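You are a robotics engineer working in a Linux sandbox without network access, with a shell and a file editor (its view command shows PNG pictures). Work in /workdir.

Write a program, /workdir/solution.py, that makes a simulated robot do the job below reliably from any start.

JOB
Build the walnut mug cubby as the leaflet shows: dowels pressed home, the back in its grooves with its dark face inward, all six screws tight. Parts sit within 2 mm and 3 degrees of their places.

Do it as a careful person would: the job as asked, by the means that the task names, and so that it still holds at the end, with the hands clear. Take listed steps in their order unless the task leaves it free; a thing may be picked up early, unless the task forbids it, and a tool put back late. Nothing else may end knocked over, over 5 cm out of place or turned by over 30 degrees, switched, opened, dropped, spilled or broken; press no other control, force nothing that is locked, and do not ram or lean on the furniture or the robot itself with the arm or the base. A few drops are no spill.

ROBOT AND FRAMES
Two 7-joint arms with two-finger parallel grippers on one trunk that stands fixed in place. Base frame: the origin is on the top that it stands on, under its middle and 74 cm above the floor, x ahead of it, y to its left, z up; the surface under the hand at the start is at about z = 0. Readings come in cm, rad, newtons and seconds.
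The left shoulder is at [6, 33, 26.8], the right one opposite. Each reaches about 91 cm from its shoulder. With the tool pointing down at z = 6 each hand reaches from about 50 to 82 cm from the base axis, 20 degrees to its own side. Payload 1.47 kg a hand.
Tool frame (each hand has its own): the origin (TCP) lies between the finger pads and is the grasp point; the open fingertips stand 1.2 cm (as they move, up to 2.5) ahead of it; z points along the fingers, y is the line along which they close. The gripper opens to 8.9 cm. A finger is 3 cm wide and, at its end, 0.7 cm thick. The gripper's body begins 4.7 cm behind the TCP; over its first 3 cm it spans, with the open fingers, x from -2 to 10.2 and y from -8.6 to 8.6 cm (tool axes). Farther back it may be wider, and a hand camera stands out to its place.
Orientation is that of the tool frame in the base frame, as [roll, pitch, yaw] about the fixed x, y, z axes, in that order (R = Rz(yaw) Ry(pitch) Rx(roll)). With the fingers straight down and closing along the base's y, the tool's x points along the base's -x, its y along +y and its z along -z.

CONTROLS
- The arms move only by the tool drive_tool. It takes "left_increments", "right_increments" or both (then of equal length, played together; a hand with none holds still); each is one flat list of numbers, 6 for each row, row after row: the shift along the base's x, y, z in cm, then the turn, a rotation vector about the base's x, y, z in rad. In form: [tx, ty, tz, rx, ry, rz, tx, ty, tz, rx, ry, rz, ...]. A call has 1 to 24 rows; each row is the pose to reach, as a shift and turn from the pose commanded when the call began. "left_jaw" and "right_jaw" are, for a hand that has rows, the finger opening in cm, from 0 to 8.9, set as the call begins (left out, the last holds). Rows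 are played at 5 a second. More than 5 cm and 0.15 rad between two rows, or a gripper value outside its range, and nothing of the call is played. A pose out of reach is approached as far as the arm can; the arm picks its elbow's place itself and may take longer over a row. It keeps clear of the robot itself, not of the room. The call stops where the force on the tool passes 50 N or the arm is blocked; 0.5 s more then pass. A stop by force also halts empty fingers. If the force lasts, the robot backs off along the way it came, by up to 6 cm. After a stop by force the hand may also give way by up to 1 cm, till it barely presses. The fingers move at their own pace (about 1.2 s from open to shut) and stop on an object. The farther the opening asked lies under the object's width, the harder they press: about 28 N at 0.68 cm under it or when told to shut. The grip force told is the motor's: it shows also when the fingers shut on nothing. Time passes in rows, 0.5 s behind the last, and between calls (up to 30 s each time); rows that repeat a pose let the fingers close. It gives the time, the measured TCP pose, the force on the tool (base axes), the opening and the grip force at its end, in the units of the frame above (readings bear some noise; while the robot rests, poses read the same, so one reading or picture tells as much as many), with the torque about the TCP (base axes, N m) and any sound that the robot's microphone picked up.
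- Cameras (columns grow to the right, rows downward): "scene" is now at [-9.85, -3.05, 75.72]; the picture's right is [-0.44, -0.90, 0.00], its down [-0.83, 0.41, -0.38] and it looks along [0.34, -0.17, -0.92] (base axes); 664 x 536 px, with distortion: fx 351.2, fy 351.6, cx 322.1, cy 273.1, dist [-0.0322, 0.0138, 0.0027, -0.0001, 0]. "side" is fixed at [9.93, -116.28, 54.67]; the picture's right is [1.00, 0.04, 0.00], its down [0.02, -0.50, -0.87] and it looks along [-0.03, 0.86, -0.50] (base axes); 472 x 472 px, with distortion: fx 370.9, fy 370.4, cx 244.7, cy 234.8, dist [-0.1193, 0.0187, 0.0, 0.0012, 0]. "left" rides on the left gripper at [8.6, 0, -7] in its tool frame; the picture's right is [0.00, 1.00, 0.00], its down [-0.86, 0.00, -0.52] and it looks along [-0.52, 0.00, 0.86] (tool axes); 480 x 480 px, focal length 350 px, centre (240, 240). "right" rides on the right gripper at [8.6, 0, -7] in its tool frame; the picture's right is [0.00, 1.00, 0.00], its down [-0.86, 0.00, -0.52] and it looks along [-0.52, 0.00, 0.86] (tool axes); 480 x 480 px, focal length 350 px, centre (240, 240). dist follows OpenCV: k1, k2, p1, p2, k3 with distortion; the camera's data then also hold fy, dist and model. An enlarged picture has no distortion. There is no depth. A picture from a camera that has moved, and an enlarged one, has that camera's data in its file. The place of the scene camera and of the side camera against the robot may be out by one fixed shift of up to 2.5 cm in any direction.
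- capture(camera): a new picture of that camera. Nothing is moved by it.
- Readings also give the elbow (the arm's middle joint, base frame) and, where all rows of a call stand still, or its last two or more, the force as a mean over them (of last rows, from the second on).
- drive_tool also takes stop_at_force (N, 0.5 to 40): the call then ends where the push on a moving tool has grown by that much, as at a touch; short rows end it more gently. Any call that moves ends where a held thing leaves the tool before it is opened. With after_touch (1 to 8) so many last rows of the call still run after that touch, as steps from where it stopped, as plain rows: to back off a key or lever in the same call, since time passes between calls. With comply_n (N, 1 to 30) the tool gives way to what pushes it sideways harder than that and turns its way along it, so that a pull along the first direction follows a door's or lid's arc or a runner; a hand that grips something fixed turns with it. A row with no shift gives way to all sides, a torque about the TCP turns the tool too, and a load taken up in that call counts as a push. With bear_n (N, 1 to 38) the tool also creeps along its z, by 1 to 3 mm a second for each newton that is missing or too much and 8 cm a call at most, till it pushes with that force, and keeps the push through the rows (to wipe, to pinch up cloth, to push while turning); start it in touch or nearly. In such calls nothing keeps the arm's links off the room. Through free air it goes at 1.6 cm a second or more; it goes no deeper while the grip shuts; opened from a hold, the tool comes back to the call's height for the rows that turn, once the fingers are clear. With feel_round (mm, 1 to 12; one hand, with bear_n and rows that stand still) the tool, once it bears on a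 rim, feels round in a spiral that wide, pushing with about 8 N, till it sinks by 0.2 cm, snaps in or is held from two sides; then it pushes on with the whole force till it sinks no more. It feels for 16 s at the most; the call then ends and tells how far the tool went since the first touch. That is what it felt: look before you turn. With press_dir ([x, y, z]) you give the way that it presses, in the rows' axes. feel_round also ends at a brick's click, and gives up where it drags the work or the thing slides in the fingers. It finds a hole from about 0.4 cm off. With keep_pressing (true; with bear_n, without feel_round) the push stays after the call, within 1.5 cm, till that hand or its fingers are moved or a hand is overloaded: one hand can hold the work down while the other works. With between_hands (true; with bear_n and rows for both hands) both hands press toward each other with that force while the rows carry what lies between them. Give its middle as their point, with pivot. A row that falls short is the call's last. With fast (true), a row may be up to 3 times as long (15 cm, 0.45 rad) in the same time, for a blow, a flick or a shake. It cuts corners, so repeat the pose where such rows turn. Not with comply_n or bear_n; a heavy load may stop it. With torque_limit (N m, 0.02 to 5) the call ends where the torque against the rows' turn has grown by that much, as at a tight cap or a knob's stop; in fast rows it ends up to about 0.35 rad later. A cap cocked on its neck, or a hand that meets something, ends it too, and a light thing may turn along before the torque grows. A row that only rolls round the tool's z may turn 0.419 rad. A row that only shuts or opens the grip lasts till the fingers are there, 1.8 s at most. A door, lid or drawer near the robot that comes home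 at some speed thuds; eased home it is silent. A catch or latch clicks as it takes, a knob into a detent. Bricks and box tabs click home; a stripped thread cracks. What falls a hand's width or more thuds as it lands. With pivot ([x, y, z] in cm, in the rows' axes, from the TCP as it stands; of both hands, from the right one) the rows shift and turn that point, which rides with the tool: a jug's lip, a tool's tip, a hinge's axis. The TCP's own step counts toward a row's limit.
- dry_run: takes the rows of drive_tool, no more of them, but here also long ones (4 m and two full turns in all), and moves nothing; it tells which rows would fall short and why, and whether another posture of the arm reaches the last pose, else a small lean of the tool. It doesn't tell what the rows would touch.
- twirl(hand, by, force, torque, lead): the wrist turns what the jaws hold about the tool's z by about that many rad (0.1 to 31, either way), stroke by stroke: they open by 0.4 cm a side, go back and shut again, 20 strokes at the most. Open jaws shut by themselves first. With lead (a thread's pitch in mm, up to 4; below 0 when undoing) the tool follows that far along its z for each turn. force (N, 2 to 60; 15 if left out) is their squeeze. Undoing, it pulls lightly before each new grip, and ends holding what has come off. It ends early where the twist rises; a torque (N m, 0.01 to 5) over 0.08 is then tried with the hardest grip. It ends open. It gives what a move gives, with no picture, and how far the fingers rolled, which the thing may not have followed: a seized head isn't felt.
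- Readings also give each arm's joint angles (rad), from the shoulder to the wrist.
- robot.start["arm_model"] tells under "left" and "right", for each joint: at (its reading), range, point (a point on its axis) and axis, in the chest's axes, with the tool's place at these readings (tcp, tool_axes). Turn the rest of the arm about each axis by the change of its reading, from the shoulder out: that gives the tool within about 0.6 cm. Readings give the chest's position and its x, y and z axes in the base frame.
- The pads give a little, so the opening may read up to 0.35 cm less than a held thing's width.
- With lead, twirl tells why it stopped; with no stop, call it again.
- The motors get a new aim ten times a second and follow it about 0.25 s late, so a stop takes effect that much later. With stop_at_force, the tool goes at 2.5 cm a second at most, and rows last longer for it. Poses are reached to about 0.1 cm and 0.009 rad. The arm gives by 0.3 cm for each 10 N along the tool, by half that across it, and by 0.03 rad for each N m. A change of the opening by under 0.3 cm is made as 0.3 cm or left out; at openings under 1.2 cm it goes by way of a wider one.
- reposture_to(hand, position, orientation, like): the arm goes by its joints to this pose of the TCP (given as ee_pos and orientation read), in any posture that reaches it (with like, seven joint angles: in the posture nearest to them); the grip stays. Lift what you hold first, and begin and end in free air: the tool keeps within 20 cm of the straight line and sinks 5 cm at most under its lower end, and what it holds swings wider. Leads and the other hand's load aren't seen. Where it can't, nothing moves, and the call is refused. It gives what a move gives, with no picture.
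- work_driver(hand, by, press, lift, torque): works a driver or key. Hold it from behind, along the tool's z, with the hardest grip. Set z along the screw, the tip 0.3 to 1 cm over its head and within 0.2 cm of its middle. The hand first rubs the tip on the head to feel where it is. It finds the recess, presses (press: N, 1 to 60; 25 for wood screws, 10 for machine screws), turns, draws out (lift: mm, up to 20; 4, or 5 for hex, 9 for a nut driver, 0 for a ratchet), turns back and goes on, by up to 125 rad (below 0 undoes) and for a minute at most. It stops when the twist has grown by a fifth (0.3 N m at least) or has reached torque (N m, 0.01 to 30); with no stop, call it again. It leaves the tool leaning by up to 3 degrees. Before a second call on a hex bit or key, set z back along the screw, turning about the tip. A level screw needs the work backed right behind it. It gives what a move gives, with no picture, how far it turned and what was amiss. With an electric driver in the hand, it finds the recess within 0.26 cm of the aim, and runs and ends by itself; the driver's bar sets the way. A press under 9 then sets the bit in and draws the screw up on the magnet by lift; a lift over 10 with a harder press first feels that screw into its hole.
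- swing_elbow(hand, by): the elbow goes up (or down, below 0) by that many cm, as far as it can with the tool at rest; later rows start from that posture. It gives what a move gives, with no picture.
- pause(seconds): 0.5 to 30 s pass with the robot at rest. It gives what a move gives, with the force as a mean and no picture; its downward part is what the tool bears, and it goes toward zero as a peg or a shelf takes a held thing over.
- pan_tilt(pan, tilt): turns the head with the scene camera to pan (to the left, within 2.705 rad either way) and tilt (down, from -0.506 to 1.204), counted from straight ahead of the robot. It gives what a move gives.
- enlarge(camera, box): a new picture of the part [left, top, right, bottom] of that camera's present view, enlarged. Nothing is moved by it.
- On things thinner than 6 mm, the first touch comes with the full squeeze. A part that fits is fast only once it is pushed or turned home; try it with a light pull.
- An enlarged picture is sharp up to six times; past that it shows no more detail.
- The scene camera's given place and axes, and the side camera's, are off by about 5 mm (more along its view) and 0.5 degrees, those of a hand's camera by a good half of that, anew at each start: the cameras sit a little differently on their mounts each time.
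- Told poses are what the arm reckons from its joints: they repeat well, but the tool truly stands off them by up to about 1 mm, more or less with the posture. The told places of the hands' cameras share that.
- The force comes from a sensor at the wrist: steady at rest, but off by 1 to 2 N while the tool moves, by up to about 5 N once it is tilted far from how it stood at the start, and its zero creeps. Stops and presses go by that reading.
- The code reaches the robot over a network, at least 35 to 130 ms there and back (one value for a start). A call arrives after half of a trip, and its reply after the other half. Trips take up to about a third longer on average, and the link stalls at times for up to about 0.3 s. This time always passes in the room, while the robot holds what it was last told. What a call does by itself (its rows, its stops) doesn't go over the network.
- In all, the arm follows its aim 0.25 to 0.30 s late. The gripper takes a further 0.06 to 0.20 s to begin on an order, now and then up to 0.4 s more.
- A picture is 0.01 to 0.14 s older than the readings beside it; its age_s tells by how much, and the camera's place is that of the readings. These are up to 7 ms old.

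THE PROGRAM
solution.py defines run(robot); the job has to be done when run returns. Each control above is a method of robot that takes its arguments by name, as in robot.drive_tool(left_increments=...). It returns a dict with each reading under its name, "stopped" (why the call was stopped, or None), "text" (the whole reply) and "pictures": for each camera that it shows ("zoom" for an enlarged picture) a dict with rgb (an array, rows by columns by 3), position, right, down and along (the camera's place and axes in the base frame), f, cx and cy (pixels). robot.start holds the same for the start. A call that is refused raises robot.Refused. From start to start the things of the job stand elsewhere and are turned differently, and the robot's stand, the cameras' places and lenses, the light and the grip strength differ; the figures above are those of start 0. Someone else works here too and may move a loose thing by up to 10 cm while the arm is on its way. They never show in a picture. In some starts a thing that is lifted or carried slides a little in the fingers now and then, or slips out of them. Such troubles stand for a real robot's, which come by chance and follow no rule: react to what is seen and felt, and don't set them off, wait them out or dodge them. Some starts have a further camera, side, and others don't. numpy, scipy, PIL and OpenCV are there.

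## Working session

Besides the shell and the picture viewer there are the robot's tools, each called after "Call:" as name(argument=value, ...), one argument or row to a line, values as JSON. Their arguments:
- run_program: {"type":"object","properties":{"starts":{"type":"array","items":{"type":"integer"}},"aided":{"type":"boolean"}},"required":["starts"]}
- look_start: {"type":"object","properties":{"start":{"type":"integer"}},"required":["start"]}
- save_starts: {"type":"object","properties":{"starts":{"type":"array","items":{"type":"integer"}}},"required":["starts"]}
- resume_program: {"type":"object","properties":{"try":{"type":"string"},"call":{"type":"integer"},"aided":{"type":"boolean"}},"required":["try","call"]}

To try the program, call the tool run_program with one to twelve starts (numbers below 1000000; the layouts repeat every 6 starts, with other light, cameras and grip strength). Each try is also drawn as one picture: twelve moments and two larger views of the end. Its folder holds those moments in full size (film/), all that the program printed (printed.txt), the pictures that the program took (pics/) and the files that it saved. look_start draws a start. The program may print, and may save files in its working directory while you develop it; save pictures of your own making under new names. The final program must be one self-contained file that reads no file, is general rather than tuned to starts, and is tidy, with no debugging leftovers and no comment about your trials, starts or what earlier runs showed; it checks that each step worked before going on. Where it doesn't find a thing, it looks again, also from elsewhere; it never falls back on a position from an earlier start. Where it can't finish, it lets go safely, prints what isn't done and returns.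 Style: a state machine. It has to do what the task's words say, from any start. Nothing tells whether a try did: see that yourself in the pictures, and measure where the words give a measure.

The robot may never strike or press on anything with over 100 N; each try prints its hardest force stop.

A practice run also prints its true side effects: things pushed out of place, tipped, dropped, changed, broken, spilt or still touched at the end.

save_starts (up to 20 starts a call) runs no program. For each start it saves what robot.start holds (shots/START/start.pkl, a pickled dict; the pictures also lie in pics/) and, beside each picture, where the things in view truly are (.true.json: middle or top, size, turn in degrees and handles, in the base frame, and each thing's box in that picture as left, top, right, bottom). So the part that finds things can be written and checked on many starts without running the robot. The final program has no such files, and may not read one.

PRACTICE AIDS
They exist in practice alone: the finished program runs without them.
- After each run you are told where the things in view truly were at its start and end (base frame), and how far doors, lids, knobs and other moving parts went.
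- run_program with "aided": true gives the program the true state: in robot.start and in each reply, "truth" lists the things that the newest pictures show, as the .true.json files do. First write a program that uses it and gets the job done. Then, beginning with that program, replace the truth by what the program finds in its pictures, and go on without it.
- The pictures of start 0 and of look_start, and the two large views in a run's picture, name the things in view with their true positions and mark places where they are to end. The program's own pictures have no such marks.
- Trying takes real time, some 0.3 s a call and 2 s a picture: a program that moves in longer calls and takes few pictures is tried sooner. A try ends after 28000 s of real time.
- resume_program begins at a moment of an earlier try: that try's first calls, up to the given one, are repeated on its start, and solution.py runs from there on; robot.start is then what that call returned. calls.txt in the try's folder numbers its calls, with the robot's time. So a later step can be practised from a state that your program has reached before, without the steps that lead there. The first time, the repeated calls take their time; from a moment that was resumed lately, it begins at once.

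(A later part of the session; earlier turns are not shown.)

```bash
cd /workdir/dev; cat d_job.py
```

```text
# ---------------------------------------------------------------- the job

class Job(Table):
    """The states of the job. Each does one step, checks it and gives the next state; after a Trouble it is tried again."""

    TRIES = 6

    def __init__(self, robot):
        super().__init__(robot)
        self.dowels, self.screws = [], []
        self.part = self.hole = self.spot = None
        self.holster = self.bit = self.bar = self.screw_on = None
        self.worked = self.stalled = self.proud = None
        self.visits, self.tries, self.pending = Counter(), 0, self.calibrate

    @property
    def again(self):
        return self.tries > 1

    def enter(self, state):
        """Counts the tries at a state since the last progress, and gives up after too many."""
        key = state.__name__, len(self.built), len(self.filled)
        self.visits[key] += 1
        self.tries = self.visits[key]
        return state if self.tries <= self.TRIES else self.give_up

    def next_step(self):
        """Chooses the leaflet's next step."""
        for self.part in PLACE:
            for self.hole in HOLES.get(self.part, ()):
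                if self.hole not in self.filled:
                    return self.fetch_dowel
            if self.part not in self.built:
                return self.fetch_board
        for self.hole in SCREW_HOLES:
            if self.hole not in self.filled:
                return self.fetch_screw if self.main.held else self.fetch_driver
        return self.return_driver if self.main.held else self.finish

    # getting ready

    def survey(self):
        """Both hands look over the whole table from above."""
        cell = self.cell
        left, right = cell.hands
        cell.boxes["unseen"] = [(pose((45, 0, 10)), (30, 100, 10)), (pose((50, 0, 13.5)), (25, 100, 13.5))]
        for hand in cell.hands:
            hand.jaw(WIDE_OPEN)
            hand.follow([shifted(hand.T, max(40 - hand.T[2, 3], 0) * Z)], 4.5)
        pictures = {left: [], right: []}
        for x, step in ((30, 0), (38, 14), (24, -14)):
            for hand, y in ((left, 66), (right, -2), (right, -34), (right, -66), (left, 34)):
                y = np.clip(y + step, -70, 70)
                hand.travel(viewpoint((x, y, 60), (x, y, 0), X))
                pictures[hand].append(hand.look().picture)
            for hand in cell.hands:
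                hand.table_colour = table_colour([hand.view(picture) for picture in pictures[hand]])
            views = [hand.view(picture) for hand in cell.hands for picture in pictures[hand]]
            for thing in SEARCH:
                if thing not in self.place and (thing != "block" or "driver" in self.place):
                    self.search(thing, views, self.place["driver"][:3, 3] if thing == "block" else None, 8.0)
            if len(self.place) == len(SEARCH):
                break
        else:
            raise Trouble("not found: " + ", ".join(thing for thing in SEARCH if thing not in self.place))
        del cell.boxes["unseen"]
        self.main, self.far = (left, right) if self.place["cubby"][1, 3] > 0 else (right, left)
        self.park(self.far)
        return self.square_up

    def square_up(self):
        """Slides the bottom to the building site under the shut fingertips."""
        hand = self.far if self.main.held else self.main
        for tolerance in np.linspace(0.6, 1.7, 12):
            self.find("cubby")
            spots, misses = self.off_site()
            log("site", self.building_site(), "cubby", self.place["cubby"], misses)
            if misses.max() < tolerance:
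                return self.pending
            spot = spots[0] if misses[0] > 2.0 else spots[np.argmax(misses)]
            start, goal = apply(self.place["cubby"], spot), apply(self.building_site(), spot)
            if hand is self.far:
                self.park(self.main)
            inward = unit((hand.base - start) * (1, 1, 0))
            presses = [aimed(start + 0.6 * Z, lean * inward - Z, turn(heading * Z) @ inward) @ pose((0, 0, -TIP))
                       for lean in (0.2, 0.35) for heading in rad((180, 90, -90))]
            ways = [[shifted(press, 4 * Z), press, shifted(press, goal - start)] for press in presses]
            hand.jaw(0)
            above, press, end = ways[hand.choose(ways)]
            hand.travel(above, press, end)
            hand.line(shifted(press, Z))
            if hand.touch(shifted(press, -0.9 * Z), 4):
                hand.drive([hand.aim] * 4 + between(hand.aim, shifted(hand.aim, goal - start), 0.6, 0.1)[:20],
                           bear_n=14, press_dir=floats(-Z))
            hand.rise(6)
            hand.jaw(WIDE_OPEN)
            if hand is self.far:
                self.park(hand)
        raise Trouble("the bottom doesn't come to lie where it can be worked on")

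    def calibrate(self):
        """Finds how the main hand's camera sits on its mount, from looks at the bottom from several sides."""
        hand, T, views = self.main, self.place["cubby"], []
        for eye, up in (((0, 0, 36), X), ((13, 0, 30), X), ((3, 17, 30), Y), ((3, -17, 30), -Y)):
            hand.travel(viewpoint(apply(T, eye), apply(T, (0, 0, THICK)), up))
            views.append(hand.look())

        def camera(k):
            return lambda n: shifted(views[k].told @ moved(np.eye(4), n[3:9]), n[9 + 3 * k:12 + 3 * k])

        sightings = [sighting for k, view in enumerate(views) for sighting in self.sightings("cubby", view, camera(k))]
        fit = Fit(sightings, (1, 1, 0.05, *[0.3] * 3, *[0.006] * 3, *[0.04] * 3 * len(views)), 1.0)
        log("calibration", fit.numbers[:9], fit.supports, fit.doubt[:9])
        if min(fit.supports[::2]) < 0.5:
            return self.square_up
        hand.camera_error = moved(np.eye(4), fit.numbers[3:9])
        self.note("cubby", T @ flat(*fit.numbers[:3]))
        return self.sort_pins

    def sort_pins(self):
        """Tells the screws in the stand from the dowels by their colour."""
        self.find("stand")
        heads = apply(self.place["stand"], [(*pin, SCREW_HEAD) for pin in PINS])
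        view = self.main.look(heads)
        redness = sample(view.red, view.project(heads))
        order = np.argsort(redness)
        log("pins", redness)
        if redness[order[6]] - redness[order[5]] < 0.04:
            raise Trouble("the screws can't be told from the dowels")
        self.screws, self.dowels = [PINS[k] for k in order[:6]], [PINS[k] for k in order[6:]]
        return self.next_step()

    # pressing and feeling with the shut fingertips

    def press_home(self, spot, R, force, sway=None):
        """Presses down on a spot, rocking along `sway`; tells whether it went home."""
        hand, home = self.main, pose(spot, R) @ pose((0, 0, -TIP))
        hand.line(shifted(home, 2.6 * Z))
        hand.jaw(0)
        rest, stalls = hand.force, 0
        hand.touch(shifted(home, -0.3 * Z), 3, 0.3)
        for _ in range(20):
            before, push = hand.T[2, 3], hand.force - rest
            goal = shifted(hand.aim, np.r_[0.035 * push[:2], -np.clip(0.03 * (force + 2 - push[2]), -0.3, 0.6)])
            rows, firm = between(hand.aim, goal, 0.25, 0.1), push[2] > 0.8 * force
            if firm and sway is not None:
                rows += [shifted(goal, np.sin(k * np.pi / 4) * sway) for k in range(1, 17)] + [goal]
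            stopped = hand.drive(rows)
            height = hand.T[2, 3] - home[2, 3]
            log("   press", hand.force - rest, "height", height, stopped)
            stalls += firm and hand.T[2, 3] > before - 0.04
            if stopped or height < -0.8 or stalls > (height > 0.05) * 2:
                break
        log("pressed", height, hand.force - rest, stopped)
        hand.line(shifted(home, 3.5 * Z), 1.0)
        return -0.75 < height < 0.12

    def upright_at(self, point):
        """The tool's pose with the shut fingertips on a point of the cubby."""
        T = self.place["cubby"]
        return aimed(apply(T, point), -Z, T[:3, 0]) @ pose((0, 0, -TIP))

    def height_at(self, point, force, start=1.5):
        """How far above a point of the cubby the shut fingertips meet something, pushing with this force."""
        hand, home = self.main, self.upright_at(point)
        hand.jaw(0)
        hand.travel(shifted(home, (start + 3) * Z), home)
        hand.line(shifted(home, start * Z))
        hand.touch(shifted(home, -0.8 * Z), force, 0.2)
        height = hand.T[2, 3] - home[2, 3]
        log("height", point, height)
        hand.line(shifted(home, (start + 3) * Z))
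        return height

    # the dowels

    def fetch_dowel(self):
        hand = self.main
        pin = min(self.dowels, key=lambda pin: np.linalg.norm(apply(self.place["stand"], (*pin, 0)) - hand.base))
        headings = [heading + twist for twist in rad((0, 15, -15)) for heading in self.outward("stand", pin, 4)]
        hand.jaw(1.9)
        grip, _ = self.approach("stand", [flat(*pin, h, DOWEL_TOP - DOWEL / 2) @ DOWEL_GRIP for h in headings], 6)
        hand.line(drawn_back(grip, 1.8))
        hand.touch(grip, 5)
        if hand.T[2, 3] > grip[2, 3] + 0.35 or not hand.grasp(2 * DOWEL_HALF[0]):
            hand.jaw(1.9)
            hand.line(drawn_back(grip, 6))
            raise Trouble("the fingers don't get the dowel")
        hand.carry(inverse(hand.T) @ grip @ inverse(DOWEL_GRIP), DOWEL_HALF)
        self.dowels.remove(pin)
        hand.follow([shifted(hand.aim, 2.1 * Z), drawn_back(shifted(hand.aim, 2.1 * Z), 4)], 1.0)
        return self.set_dowel

    def set_dowel(self):
        """Puts the dowel into its hole as far as the fingers can push it."""
        hand, hole = self.main, self.hole
        rims = [flat(*hole[:2], heading, THICK + DOWEL / 2) @ inverse(hand.held[0]) for heading in self.outward("cubby", hole, 12)]
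        rim, view = self.approach("cubby", rims, 4)
        slide = dowel_slide(view, view.tool @ hand.held[0])
        if abs(slide) > 0.15:
            hand.carry(hand.held[0] @ pose(-slide * Z), DOWEL_HALF)
            rim = shifted(rim, slide * Z)
        hand.line(shifted(rim, 0.5 * Z))
        hand.touch(shifted(rim, -0.9 * Z), 4, 0.15)
        log("sunk", rim[:3, 3] - hand.T[:3, 3])
        if hand.T[2, 3] > rim[2, 3] - 0.28:
            hand.bear(8, -Z, feel_round=4)
            log("felt", rim[:3, 3] - hand.T[:3, 3], self.cell.reply["stopped"])
        if hand.T[2, 3] > rim[2, 3] - 0.28 or np.linalg.norm((hand.T - rim)[:2, 3]) > 0.7:
            hand.rise(4)
            raise Trouble("the dowel doesn't find its hole")
        if hand.T[2, 3] > rim[2, 3] - 1.0:
            hand.touch(shifted(hand.aim, (rim[2, 3] - 1.4 - hand.T[2, 3]) * Z), 11, 0.1)
        log("pushed", rim[:3, 3] - hand.T[:3, 3])
        self.spot = inverse(self.place["cubby"]) @ pose((*(hand.T @ hand.held[0])[:2, 3], DOWEL_HOME), hand.aim[:3, :3])
        hand.release(2.0)
        hand.rise(2.5)
        return self.press_dowel

    def press_dowel(self):
        hand = self.main
        if self.again:
            self.approach("cubby", [self.spot @ pose((0, 0, -TIP))], 6)
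        spot = self.place["cubby"] @ self.spot
        if not self.press_home(spot[:3, 3], spot[:3, :3], 34):
            raise Trouble("the dowel isn't home")
        self.filled.append(self.hole)
        return self.next_step()

    # boards in the hands

    def fetch_board(self):
        hand, part = self.main, self.part
        thickness = 2 * min(HALF[part])
        self.find("rack")
        hand.jaw(thickness + 1.6)
        _, view = self.approach("rack", [in_rack(part) @ RACK_GRIP[part]], 12)
        grip = self.locate_in_rack(part, view) @ RACK_GRIP[part]
        hand.line(shifted(grip, 5 * Z))
        hand.touch(grip, 6)
        log("at board", hand.T[:3, 3] - grip[:3, 3])
        if hand.T[2, 3] > grip[2, 3] + 0.7 or not hand.grasp(thickness):
            hand.jaw(thickness + 1.6)
            hand.rise(8)
            raise Trouble(f"the fingers don't get the {part}")
        hand.carry(pose(apply(inverse(hand.T), grip[:3, 3]) * (1, 0, 1)) @ inverse(RACK_GRIP[part]), HALF[part])
        self.racked.remove(part)
        self.note("rack")
        return self.lift_board

    def lift_board(self):
        hand = self.main
        others = max(corners(*box)[:, 2].max() for box in self.shapes("rack"))
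        for height, pace in ((RACK_FLOOR + 5, 1.0), (others + 4, 2.0)):
            lowest = corners(*self.loads()[0])[:, 2].min()
            hand.rise(max(height - lowest, 0), pace)
        return {"back": self.start_back, "top": self.pass_top}.get(self.part, self.pass_foot)

    def meeting(self, x, y, heading):
        """A board's pose in the air between the arms, lying flat with its z toward the main arm's side."""
        side = self.main.side
        along, across = (np.array([np.cos(a), side * np.sin(a), 0]) for a in (rad(heading), rad(heading + 90)))
        return pose((x, y * side, 42), np.c_[across, np.cross(along, across), along])

    def hand_over(self, giver, meetings, grip):
        """The giver holds the board at one of the meetings, and the other hand takes it there by this grip."""
        taker = giver.other
        if giver.held:
            if self.again:
                self.park(taker)
            holds = [T @ inverse(giver.held[0]) for T in meetings]
            hold = holds[giver.choose([[T, drawn_back(T, 8)] for T in holds])]
            giver.travel(hold, drawn_back(hold, 8))
            T = giver.T @ giver.held[0] @ grip
            taker.jaw(4.5)
            taker.travel(shifted(drawn_back(T, 8), 7 * Z), drawn_back(T, 8), T)
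            views = [taker.look()]
            self.measure_held(giver, views)
            taker.line(drawn_back(giver.T @ giver.held[0] @ grip, 8))
            self.measure_held(giver, views + [taker.look()])
            board, half = giver.T @ giver.held[0], giver.held[1]
            T = board @ grip
            taker.line(drawn_back(T, 5))
            taker.touch(T, 6)
            log("took", apply(inverse(T), taker.T[:3, 3]), taker.force)
            if np.linalg.norm((taker.T - T)[:3, 3]) > 0.8 or not taker.grasp(THICK):
                taker.jaw(4.5)
                taker.line(drawn_back(T, 8))
                raise Trouble(f"the {taker.name} hand doesn't get the {self.part}")
            taker.carry(inverse(taker.T) @ board, half)
            giver.release(4.5)
        giver.line(drawn_back(giver.aim, 8))

    # the sides and the divider

    def pass_foot(self):
        self.hand_over(self.main, [self.meeting(43, 0, 75), self.meeting(43, -8, 60)], FOOT_GRIP)
        return self.pass_head

    def pass_head(self):
        self.hand_over(self.far, [self.meeting(43, 0, 90), self.meeting(43, -8, 90)], HEAD_GRIP)
        return self.set_upright

    def set_upright(self):
        """Sets a side or the divider on its dowels, and lets go only once it is stuck on them."""
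        hand, part, seat = self.main, self.part, pose(PLACE[self.part])
        self.park(self.far)
        aside = shifted(seat, (2.2, 4 * hand.side, 0) if part == "divider" else (0, 5 * np.sign(seat[1, 3]), 0))
< truncated lines 311-407 >
...ef seat_back(self):
        """Presses the back's upper edge down on both sides of the divider."""
        hand, (x, _, z) = self.main, np.add(PLACE["back"], (0, 0, HALF["back"][2]))
        hand.rise(max(z + TIP + 7 - hand.T[2, 3], 0))
        if self.again:
            self.find("cubby")
        if max(self.height_at((x, y, z), 16 if self.again else 8, 4.5) for y in (8, -8)) > 0.1:
            raise Trouble("the back isn't home")
        return self.next_step()

    # the top

    def pass_top(self):
        side = self.main.side
        grip = aimed((-7.1, -9.3 * side, 0), (np.cos(rad(55)), side * np.sin(rad(55)), 0), -X)
        self.hand_over(self.main, [flat(38, 0, rad(55) * side, 44), flat(36, 8 * side, rad(60) * side, 44)], grip)
        return self.turn_top

    def turn_top(self):
        self.park(self.main)
        for posture in WRIST_TURN:
            self.far.take_posture(posture)
        return self.lay_top

    def top_at(self, x, y, z):
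        return self.place["cubby"] @ pose(np.add(PLACE["top"], (x, y, z))) @ inverse(self.far.held[0])

    def measure_top(self):
        """How far the held top is off its place; the cubby is taken as known, as the top hides it."""
        return difference(pose(PLACE["top"]), self.measure_over(self.far, TOP_SPREAD, 0.5, (1e-4,) * 3))

    def way_out(self, T):
        """The far hand's way from the top's front edge into free air."""
        return [shifted(drawn_back(T, 6.5), by) for by in ((0, 0, 0), (0, 0, 7), (3, -5 * self.main.side, 11))]

    def lay_top(self):
        """Lays the top on the back's edge and slides it on until its groove drops over that."""
        hand, side = self.far, self.main.side
        if self.again:
            hand.rise(max(self.top_at(0, 0, 4)[2, 3] - hand.T[2, 3], 0), 0.5)
            hand.take_posture(WRIST_TURN[-1])
            self.find("cubby")
            self.park(self.main)
        home = self.top_at(0, 0, 0)
        hand.travel(self.top_at(-2.5, -3 * side, 4), self.top_at(0, 0, 2), home, *self.way_out(home))
        self.watch(self.main, (0, -1, UPPER), [((4, 2, 55), X), ((4, 4, 55), Y)])
        self.measure_over(hand, TOP_SPREAD, 3.0)
        for z in (2.0, 1.0):
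            hand.line(self.top_at(-0.45, 0, z))
            self.measure_top()
        axes = self.place["cubby"][:3, :3]
        hand.touch(self.top_at(-0.45, 0, 0.05), 9, 0.15)
        off = self.measure_top()
        for goal, twist in ((0.2, 0), (-0.35, 0), (0.3, 0.004), (-0.4, -0.004), (0.45, 0), (-0.5, 0.008), (0.5, -0.008), (-0.5, 0)):
            T = turned(hand.aim, (twist - off[5]) * Z, apply(self.place["cubby"], PLACE["top"]))
            hand.touch(shifted(T, axes @ (goal - off[0], -off[1], 0)), 11, 0.1)
            off = self.measure_top()
            if off[2] < 0.3 and abs(off[4]) < 0.011:
                break
        else:
            raise Trouble("the top's groove doesn't go over the back")
        for _ in range(4):
            if abs(off[1]) < 0.05:
                break
            hand.drive([shifted(hand.aim, axes @ (0, -off[1], 0))] * 3)
            off = self.measure_top()
        hand.release(3.2)
        self.add_part("top")
        return self.leave_top

    def leave_top(self):
        hand = self.far
        if not self.again:
            for T, pace in zip(self.way_out(hand.aim), (0.8, 3, 3)):
                hand.line(T, pace)
        self.park(hand)
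        return self.true_top

    def push_flush(self, point, direction):
        """Pushes the top with the side of the shut fingers until these also meet the upright under it."""
        hand, T = self.main, self.place["cubby"]
        direction = T[:3, :3] @ direction
        options = [aimed(apply(T, point) - 1.55 * direction, -Z, s * direction) for s in (-1, 1)]
        ways = [[shifted(flush, 6 * Z - 2 * direction), shifted(flush, -2 * direction), shifted(flush, 0.5 * direction)]
                for flush in options]
        above, beside, beyond = ways[hand.choose(ways)]
        hand.jaw(0)
        hand.travel(above, beside, beyond)
        if not hand.touch(beside, 5):
            hand.touch(beyond, 5, 0.1)
        hand.line(beside, 1.0)
        hand.line(above)

    def true_top(self):
        """Checks that the top lies flush and down on the uprights, and nudges it where it doesn't."""
        self.main.jaw(WIDE_OPEN)
        if self.again:
            self.find("cubby")
        x, y, yaw = self.measure_laid_top()
        pushes = [((7.5 * np.sign(off), end, TOP), -np.sign(off) * X)
                  for end in (16.2, -16.2) for off in [x - yaw * end] if abs(off) > 0.16 + 0.02 * self.tries]
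        pushes += [((0, 17 * np.sign(y), TOP), -np.sign(y) * Y)] * bool(abs(y) > 0.1 + 0.02 * self.tries)
        for point, direction in pushes:
            self.push_flush(point, direction)
        if pushes or self.height_at((4.5, 0, TOP), 12) > 0.12:
            return self.true_top
        return self.next_step()

    # the screws

    def fetch_driver(self):
        hand = self.main
        self.find("block")
        hand.jaw(6.5)
        self.find_driver()
        grip = self.place["driver"] @ DRIVER_GRIP
        hand.travel(shifted(grip, 8 * Z), grip, shifted(grip, 21 * Z))
        if (hand.touch(grip, 6) and hand.T[2, 3] > grip[2, 3] + 0.5) or not hand.grasp(4.2):
            hand.jaw(6.5)
            hand.rise(8)
            raise Trouble("the fingers don't get the driver")
        self.bit, self.bar = pose((0, 0, hand.T[2, 3] - DRIVER_TIP)), BAR_END
        del self.place["driver"], self.cell.boxes["driver"]
        self.carry_driver(False)
        return self.gauge_bit

    @property
    def tip(self):
        return self.bit[:3, 3]

    def carry_driver(self, screw_on):
        hand, self.screw_on = self.main, screw_on
        hand.carry(drawn_back(self.bit, 16.5), (2.1, 2.1, 5.5))
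        balls = ((9, 2.5), (6, 1), (4, 1), (2, 1), (0.5 - SCREW * screw_on, 0.5))
        hand.load = np.r_[hand.load, [(*apply(self.bit, -back * Z), radius) for back, radius in balls]]

    def look_at_bit(self, *points):
        """An enlarged view of the bit, in which the bar's end shows how the driver has slid or tilted in the fingers."""
        hand = self.main
        view = hand.look([*apply(hand.T, [self.tip, self.bar]), *points], 2.2)
        shift, sways = bar_end(view) - self.bar, np.cross([X, Y], self.bar - TILT_POINT).T
        slide = np.linalg.solve(np.c_[Z, sways], shift)[0]
        slide *= 1 if abs(slide) > 0.25 else 0.3  # the bar's direction is seen far better than its distance
        tilt = np.linalg.solve(np.c_[self.bar + shift - MOUNT[:3, 3], sways], shift - slide * Z)[1:]
        motion = turned(pose(slide * Z), (*tilt, 0), TILT_POINT)
        self.bit, self.bar = motion @ self.bit, apply(motion, self.bar)
        log("bit at", self.bit, "bar", self.bar, "shift", shift)
        self.carry_driver(self.screw_on)
        return view

    def correct_bit(self, tool, point, share):
        """Takes in that the bit stood straight over a point when the tool had this pose."""
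        off = (point - apply(tool, self.tip)) * (1, 1, 0)
        log("bit off", off @ tool[:3, :3])
        self.bit = shifted(self.bit, share * np.clip(off, -0.4, 0.4) @ tool[:3, :3])

    def gauge_bit(self):
        """Draws the driver out; the hole that it stood in shows where its bit is."""
        hand = self.main
        hand.rise(max(12.1 + 1.5 * self.again - apply(hand.T, self.tip)[2], 0.5), 1.0)
        view = self.look_at_bit()
        hole = np.r_[apply(view.tool, self.tip)[:2], BLOCK_TOP]
        off = spot_offset(view, hole, BLOCK_HOLE, view.grey)
        if off is not None:
            hole = hole + off
            self.correct_bit(view.tool, hole, 1)
        self.holster = inverse(self.place["block"]) @ flat(*hole[:2], yaw_of(view.tool))
        log("tip", self.tip, self.holster)
        hand.rise(9)
        return self.next_step()

    def bit_over(self, thing, point, above, headings=None, roll=0.0):
        """Takes the bit over a point of a thing; gives the pose that the bit is to have there, and a view of both."""
        bit = self.bit
        options = [flat(*point[:2], heading, point[2]) @ aimed((0, 0, 0), -Z, X) @ inverse(bit)
                   for heading in headings or self.outward(thing, point, 8)]
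        T, _ = self.approach(thing, options, above, roll)
        return T @ bit, self.look_at_bit(apply(self.place[thing], point))

    def bit_to(self, T, above):
        self.main.line(shifted(T, above * Z) @ inverse(self.bit))

    def work_driver(self, **options):
        """Lets the driver work, notes where it ended and draws it straight up."""
        hand = self.main
        self.stalled = bool(self.cell.call("work_driver", hand=hand.name, **options)["stopped"])
        hand.aim = self.worked = hand.T
        self.proud = apply(hand.T, self.tip)[2] - TOP
        log("worked", self.cell.reply["stopped"], "bit at", apply(hand.T, self.tip), "yaw", yaw_of(hand.T), hand.q)
        hand.rise(5, 1.0)

    def fetch_screw(self):
        """Draws a screw out of the stand on the bit's magnet."""
        if self.again and screw_hangs(self.look_at_bit(), self.bit):
            return self.carry_screw()
        if self.tip[2] > DRIVER_GRIP[2, 3] - DRIVER_TIP + 1.5 or np.linalg.norm(turn_vector(self.bit[:3, :3])) > 0.06:
            return self.return_driver
        self.screws.insert(0, self.screws.pop())
        head = (*self.screws[0], SCREW_HEAD)
        T, view = self.bit_over("stand", head, 3.5, roll=SEEKING_TURN)
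        off = screw_head(view, apply(self.place["stand"], head))
        if off is None:
            raise Trouble("the screw isn't seen in the stand")
        self.bit_to(shifted(T, off), 0.55)
        self.work_driver(by=1.0, press=6, lift=20)
        if screw_hangs(self.look_at_bit(), self.bit):
            return self.carry_screw()
        return self.return_driver if self.tries == 3 else self.fetch_screw

    def carry_screw(self):
        del self.screws[0]
        self.carry_driver(True)
        return self.drive_screw

    def drive_screw(self):
        T, view = self.bit_over("cubby", np.add(self.hole, (0, 0, SCREW - 0.25)), 4)
        if not screw_hangs(view, self.bit):
            self.carry_driver(False)
            return self.fetch_screw if self.screws else self.give_up
        self.bit_to(T, 0.5)
        self.work_driver(by=60.0, press=25, lift=15)
        return self.check_screw

    def check_screw(self):
        """A screw is tight when the driver came to a stand with it and its head lies flush in the top."""
        head = apply(self.place["cubby"], self.hole)
        view = self.look_at_bit(head)
        if screw_hangs(view, self.bit):
            return self.drive_screw
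        self.carry_driver(False)
        off = screw_head(view, head)
        if self.stalled and self.proud < 0.2 and off is not None:
            self.correct_bit(self.worked, head + off, 0.6)
            self.filled.append(self.hole)
            return self.next_step()
        T, _ = self.bit_over("cubby", np.add(self.hole, (0, 0, max(self.proud + 0.2, 0))), 4)
        self.bit_to(T, 0.55)
        self.work_driver(by=60.0, press=32, lift=4)
        return self.check_screw

    def return_driver(self):
        """Stands the driver in its hole in the block."""
        hand, hole = self.main, np.r_[self.holster[:2, 3], BLOCK_TOP]
        T, view = self.bit_over("block", hole, 14, [yaw_of(self.holster)])
        self.bit_to(T, 4)
        view = self.look_at_bit(T[:3, 3])
        off = spot_offset(view, T[:3, 3], BLOCK_HOLE, view.grey)
        T = T if off is None else shifted(T, off)
        self.bit_to(T, 1)
        home = shifted(T, (DRIVER_TIP - BLOCK_TOP) * Z) @ inverse(self.bit)
        hand.touch(shifted(home, -0.4 * Z), 6, 0.4)
        log("holstered", hand.T[:3, 3] - home[:3, 3], hand.force)
        if hand.T[2, 3] > home[2, 3] + 1:
            hand.rise(14)
            raise Trouble("the driver doesn't go into its hole")
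        hand.release(6.5)
        self.bit = None
        self.note("driver", flat(*T[:2, 3], yaw_of(T)))
        hand.rise(9)
        self.find_driver()
        return self.next_step()

    # the end

    def finish(self):
        """A last look from above shows the six heads in the top."""
        self.main.jaw(WIDE_OPEN)
        view = self.find("cubby")
        heads = apply(self.place["cubby"], SCREW_HOLES)
        for hole, head, in_sight in zip(SCREW_HOLES, heads, view.sees(heads)):
            if in_sight and screw_head(view, head) is None:
                print(f"The head of the screw at {hole[:2]} isn't seen.")
        print("The cubby is built.")

    def recover(self, state, trouble):
        """Gives the state to go on with after a step did not work out."""
        print(f"{state.__name__}: {trouble}")
        log("TROUBLE", state.__name__, trouble, self.cell.reply["stopped"])
        if state == self.give_up:
            return None
        if isinstance(trouble, Astray):
            self.pending = state
            return self.square_up
        return self.give_up if isinstance(trouble, Lost) else state

    def set_down(self, hand):
        """Lays what a hand holds on a free part of the table."""
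        ends, ways = sorted(self.place[thing][1, 3] for thing in ("rack", "block")), []
        for pitch in rad((35, 60, 90)):
            for spot in [(x, y, 0) for y in np.linspace(*ends, 7) for x in (20, 34, 48)]:
                away = unit(spot - hand.base)
                T = aimed(spot, np.cos(pitch) * away - np.sin(pitch) * Z, np.cross(Z, away))
                T = shifted(T, (hand.load[:, 3] - apply(T, hand.load[:, :3])[:, 2]).max() * Z)
                ways.append([shifted(T, 2 * Z), T, drawn_back(T, 7)])
        above, low, out = ways[hand.choose(ways)]
        hand.travel(above, low, out)
        hand.touch(shifted(low, -Z), 4)
        hand.release(WIDE_OPEN)
        hand.line(out)

    def give_up(self):
        """Puts down what the hands hold, takes them clear and tells what is left to do."""
        for hand in self.cell.hands:
            steps = [self.return_driver] * bool(hand.held and self.bit is not None)
            for step in steps + [lambda: hand.held and self.set_down(hand), lambda: self.park(hand)]:
                try:
                    step()
                except (Trouble, self.cell.robot.Refused) as trouble:
                    print(f"While letting go: {trouble}")
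        counts = [sum(hole not in self.filled for hole in holes) for holes in (sum(HOLES.values(), []), SCREW_HOLES)]
        print(f"Not done: {counts[0]} dowels, {counts[1]} screws, parts {[part for part in PLACE if part not in self.built]}")


def run(robot):
    job = Job(robot)
    state = job.survey
    while state:
        state = job.enter(state)
        try:
            state = state()
        except (Trouble, robot.Refused) as trouble:
            state = job.recover(state, trouble)
```

```bash
cd /workdir/dev; sed -n 305,412p d_job.py
```

```text
    def set_upright(self):
        """Sets a side or the divider on its dowels, and lets go only once it is stuck on them."""
        hand, part, seat = self.main, self.part, pose(PLACE[self.part])
        self.park(self.far)
        aside = shifted(seat, (2.2, 4 * hand.side, 0) if part == "divider" else (0, 5 * np.sign(seat[1, 3]), 0))
        _, view = self.approach("cubby", [aside @ inverse(hand.held[0])], 4.0)
        self.measure_held(hand, [view, hand.look(apply(hand.T @ hand.held[0], np.array(HALF[part]) * (1, 0, -1)), 4)])
        on_dowels = self.place["cubby"] @ shifted(seat, (DOWEL_HOME - THICK) * Z) @ inverse(hand.held[0])

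        def sink(x, y):
            T = shifted(on_dowels, self.place["cubby"][:3, :2] @ (x, y))
            hand.line(shifted(T, 1.2 * Z))
            hand.line(shifted(T, 0.5 * Z))
            hand.touch(shifted(T, -1.9 * Z), 9, 0.12)
            depth = T[2, 3] - hand.T[2, 3]
            log("sink", x, y, depth)
            return depth

        beside_holes = sink(1.0, 0)
        for offset in ((0, 0), (0.13, 0), (-0.13, 0), (0, 0.12), (0, -0.12), (0.26, 0), (-0.26, 0)):
            if abs(beside_holes) > 0.6:
                break
            hand.rise(0.8)
            if sink(*offset) > beside_holes + 0.11:
                hand.touch(shifted(hand.aim, -1.6 * Z), 18, 0.15)
                log("second touch", on_dowels[:3, 3] - hand.T[:3, 3])
                if on_dowels[2, 3] - hand.T[2, 3] < beside_holes + 0.36:
                    break
                hand.release(4)
                self.add_part(part)
                return self.press_upright
        hand.rise(4, 0.5)
        raise Trouble(f"the {part} doesn't go onto its dowels")

    def press_upright(self):
        hand, middle = self.main, (0, PLACE[self.part][1], UPPER)
        hand.rise(max(UPPER + TIP + 3 - hand.T[2, 3], 0))
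        if self.again:
            self.approach("cubby", [inverse(self.place["cubby"]) @ self.upright_at(middle)], 8)
        T = self.place["cubby"]
        if not self.press_home(apply(T, middle), self.upright_at(middle)[:3, :3], 36, 0.6 * T[:3, 0]):
            raise Trouble(f"the {self.part} isn't home")
        self.find("cubby")
        return self.next_step()

    # the back

    def measure_back(self, reach=0.8):
        """How deep the back's left and right corner lie in their grooves."""
        _, y, z = HALF["back"]
        back = self.measure_over(self.main, (0.5, 0.03, 1, 0.003, 0.08, 0.003), reach)
        return UPPER - apply(back, [(0, y, -z), (0, -y, -z)])[:, 2]

    def back_at(self, lead, x, y, z, tilt):
        """The tool's pose with the back's leading corner this far from its groove's mouth, and the other one higher."""
        corner = pose((PLACE["back"][0] + x, lead * (HALF["back"][1] + y), UPPER + z), turn(-lead * tilt * X))
        middle = corner @ pose((0, -lead * HALF["back"][1], HALF["back"][2]))
        return self.place["cubby"] @ middle @ inverse(self.main.held[0])

    def start_back(self):
        """Works the back's lower corners into the grooves, one after the other."""
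        hand = self.main
        if self.again:
            hand.rise(max(self.back_at(1, 0, 0, 4, 0)[2, 3] - hand.T[2, 3], 0), 0.5)
            self.park(self.far)
            self.find("cubby")
        hand.travel(self.back_at(1, 0, 0, 4, 0), self.back_at(1, 0, 0, -14, 0))
        self.watch(self.far, (6.5, 0, 22), [((-14, -8, 44), -X), ((-12, -8, 40), -X)])
        sway = 0.33 * self.place["cubby"][:3, 0]
        for k, x in enumerate((0, 0, 0, 0.1, -0.1, 0.1, -0.1, 0, 0.2, -0.2)):
            lead = (1, -1)[k // 2 % 2]
            self.measure_back(3.0)
            hand.line(self.back_at(lead, x, -0.25, 1.0, 0.03))
            self.measure_back()
            hand.line(self.back_at(lead, x, -0.25, 0.3, 0.03))
            hand.wiggle(self.back_at(lead, x, -0.25, -0.6, 0.035), sway)
            if self.measure_back()[(1 - lead) // 2] > 0.3:
                hand.follow([self.back_at(lead, x, 0.25, -0.6, 0.03)], 0.15)
                for z, tilt in ((-0.75, 0.024), (-0.85, 0.016), (-1.0, 0.009)):
                    hand.wiggle(self.back_at(lead, x, 0.25, z, tilt), sway)
                if self.measure_back(1.5).min() > 0.25:
                    return self.lower_back
            hand.rise(2.5, 0.5)
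        raise Trouble("the back doesn't find its grooves")

    def lower_back(self):
        """Leads the back down its grooves as far as the fingers clear the divider, and lets it slide home."""
        hand = self.main
        self.park(self.far)
        low = self.back_at(1, 0, 0, -14, 0)
        low = shifted(low, (UPPER + TIP + 0.2 - low[2, 3]) * Z)
        for goal in (self.back_at(1, 0, 0, -3, 0), self.back_at(1, 0, 0, -8, 0), low):
            if goal[2, 3] < hand.T[2, 3]:
                hand.touch(goal, 12)
                log("lowering", hand.T[2, 3] - goal[2, 3], hand.force)
        if hand.T[2, 3] > low[2, 3] + 3:
            return self.start_back
        hand.release(1.2)
        self.add_part("back")
        return self.seat_back

    def seat_back(self):
        """Presses the back's upper edge down on both sides of the divider."""
        hand, (x, _, z) = self.main, np.add(PLACE["back"], (0, 0, HALF["back"][2]))
        hand.rise(max(z + TIP + 7 - hand.T[2, 3], 0))
        if self.again:
            self.find("cubby")
```

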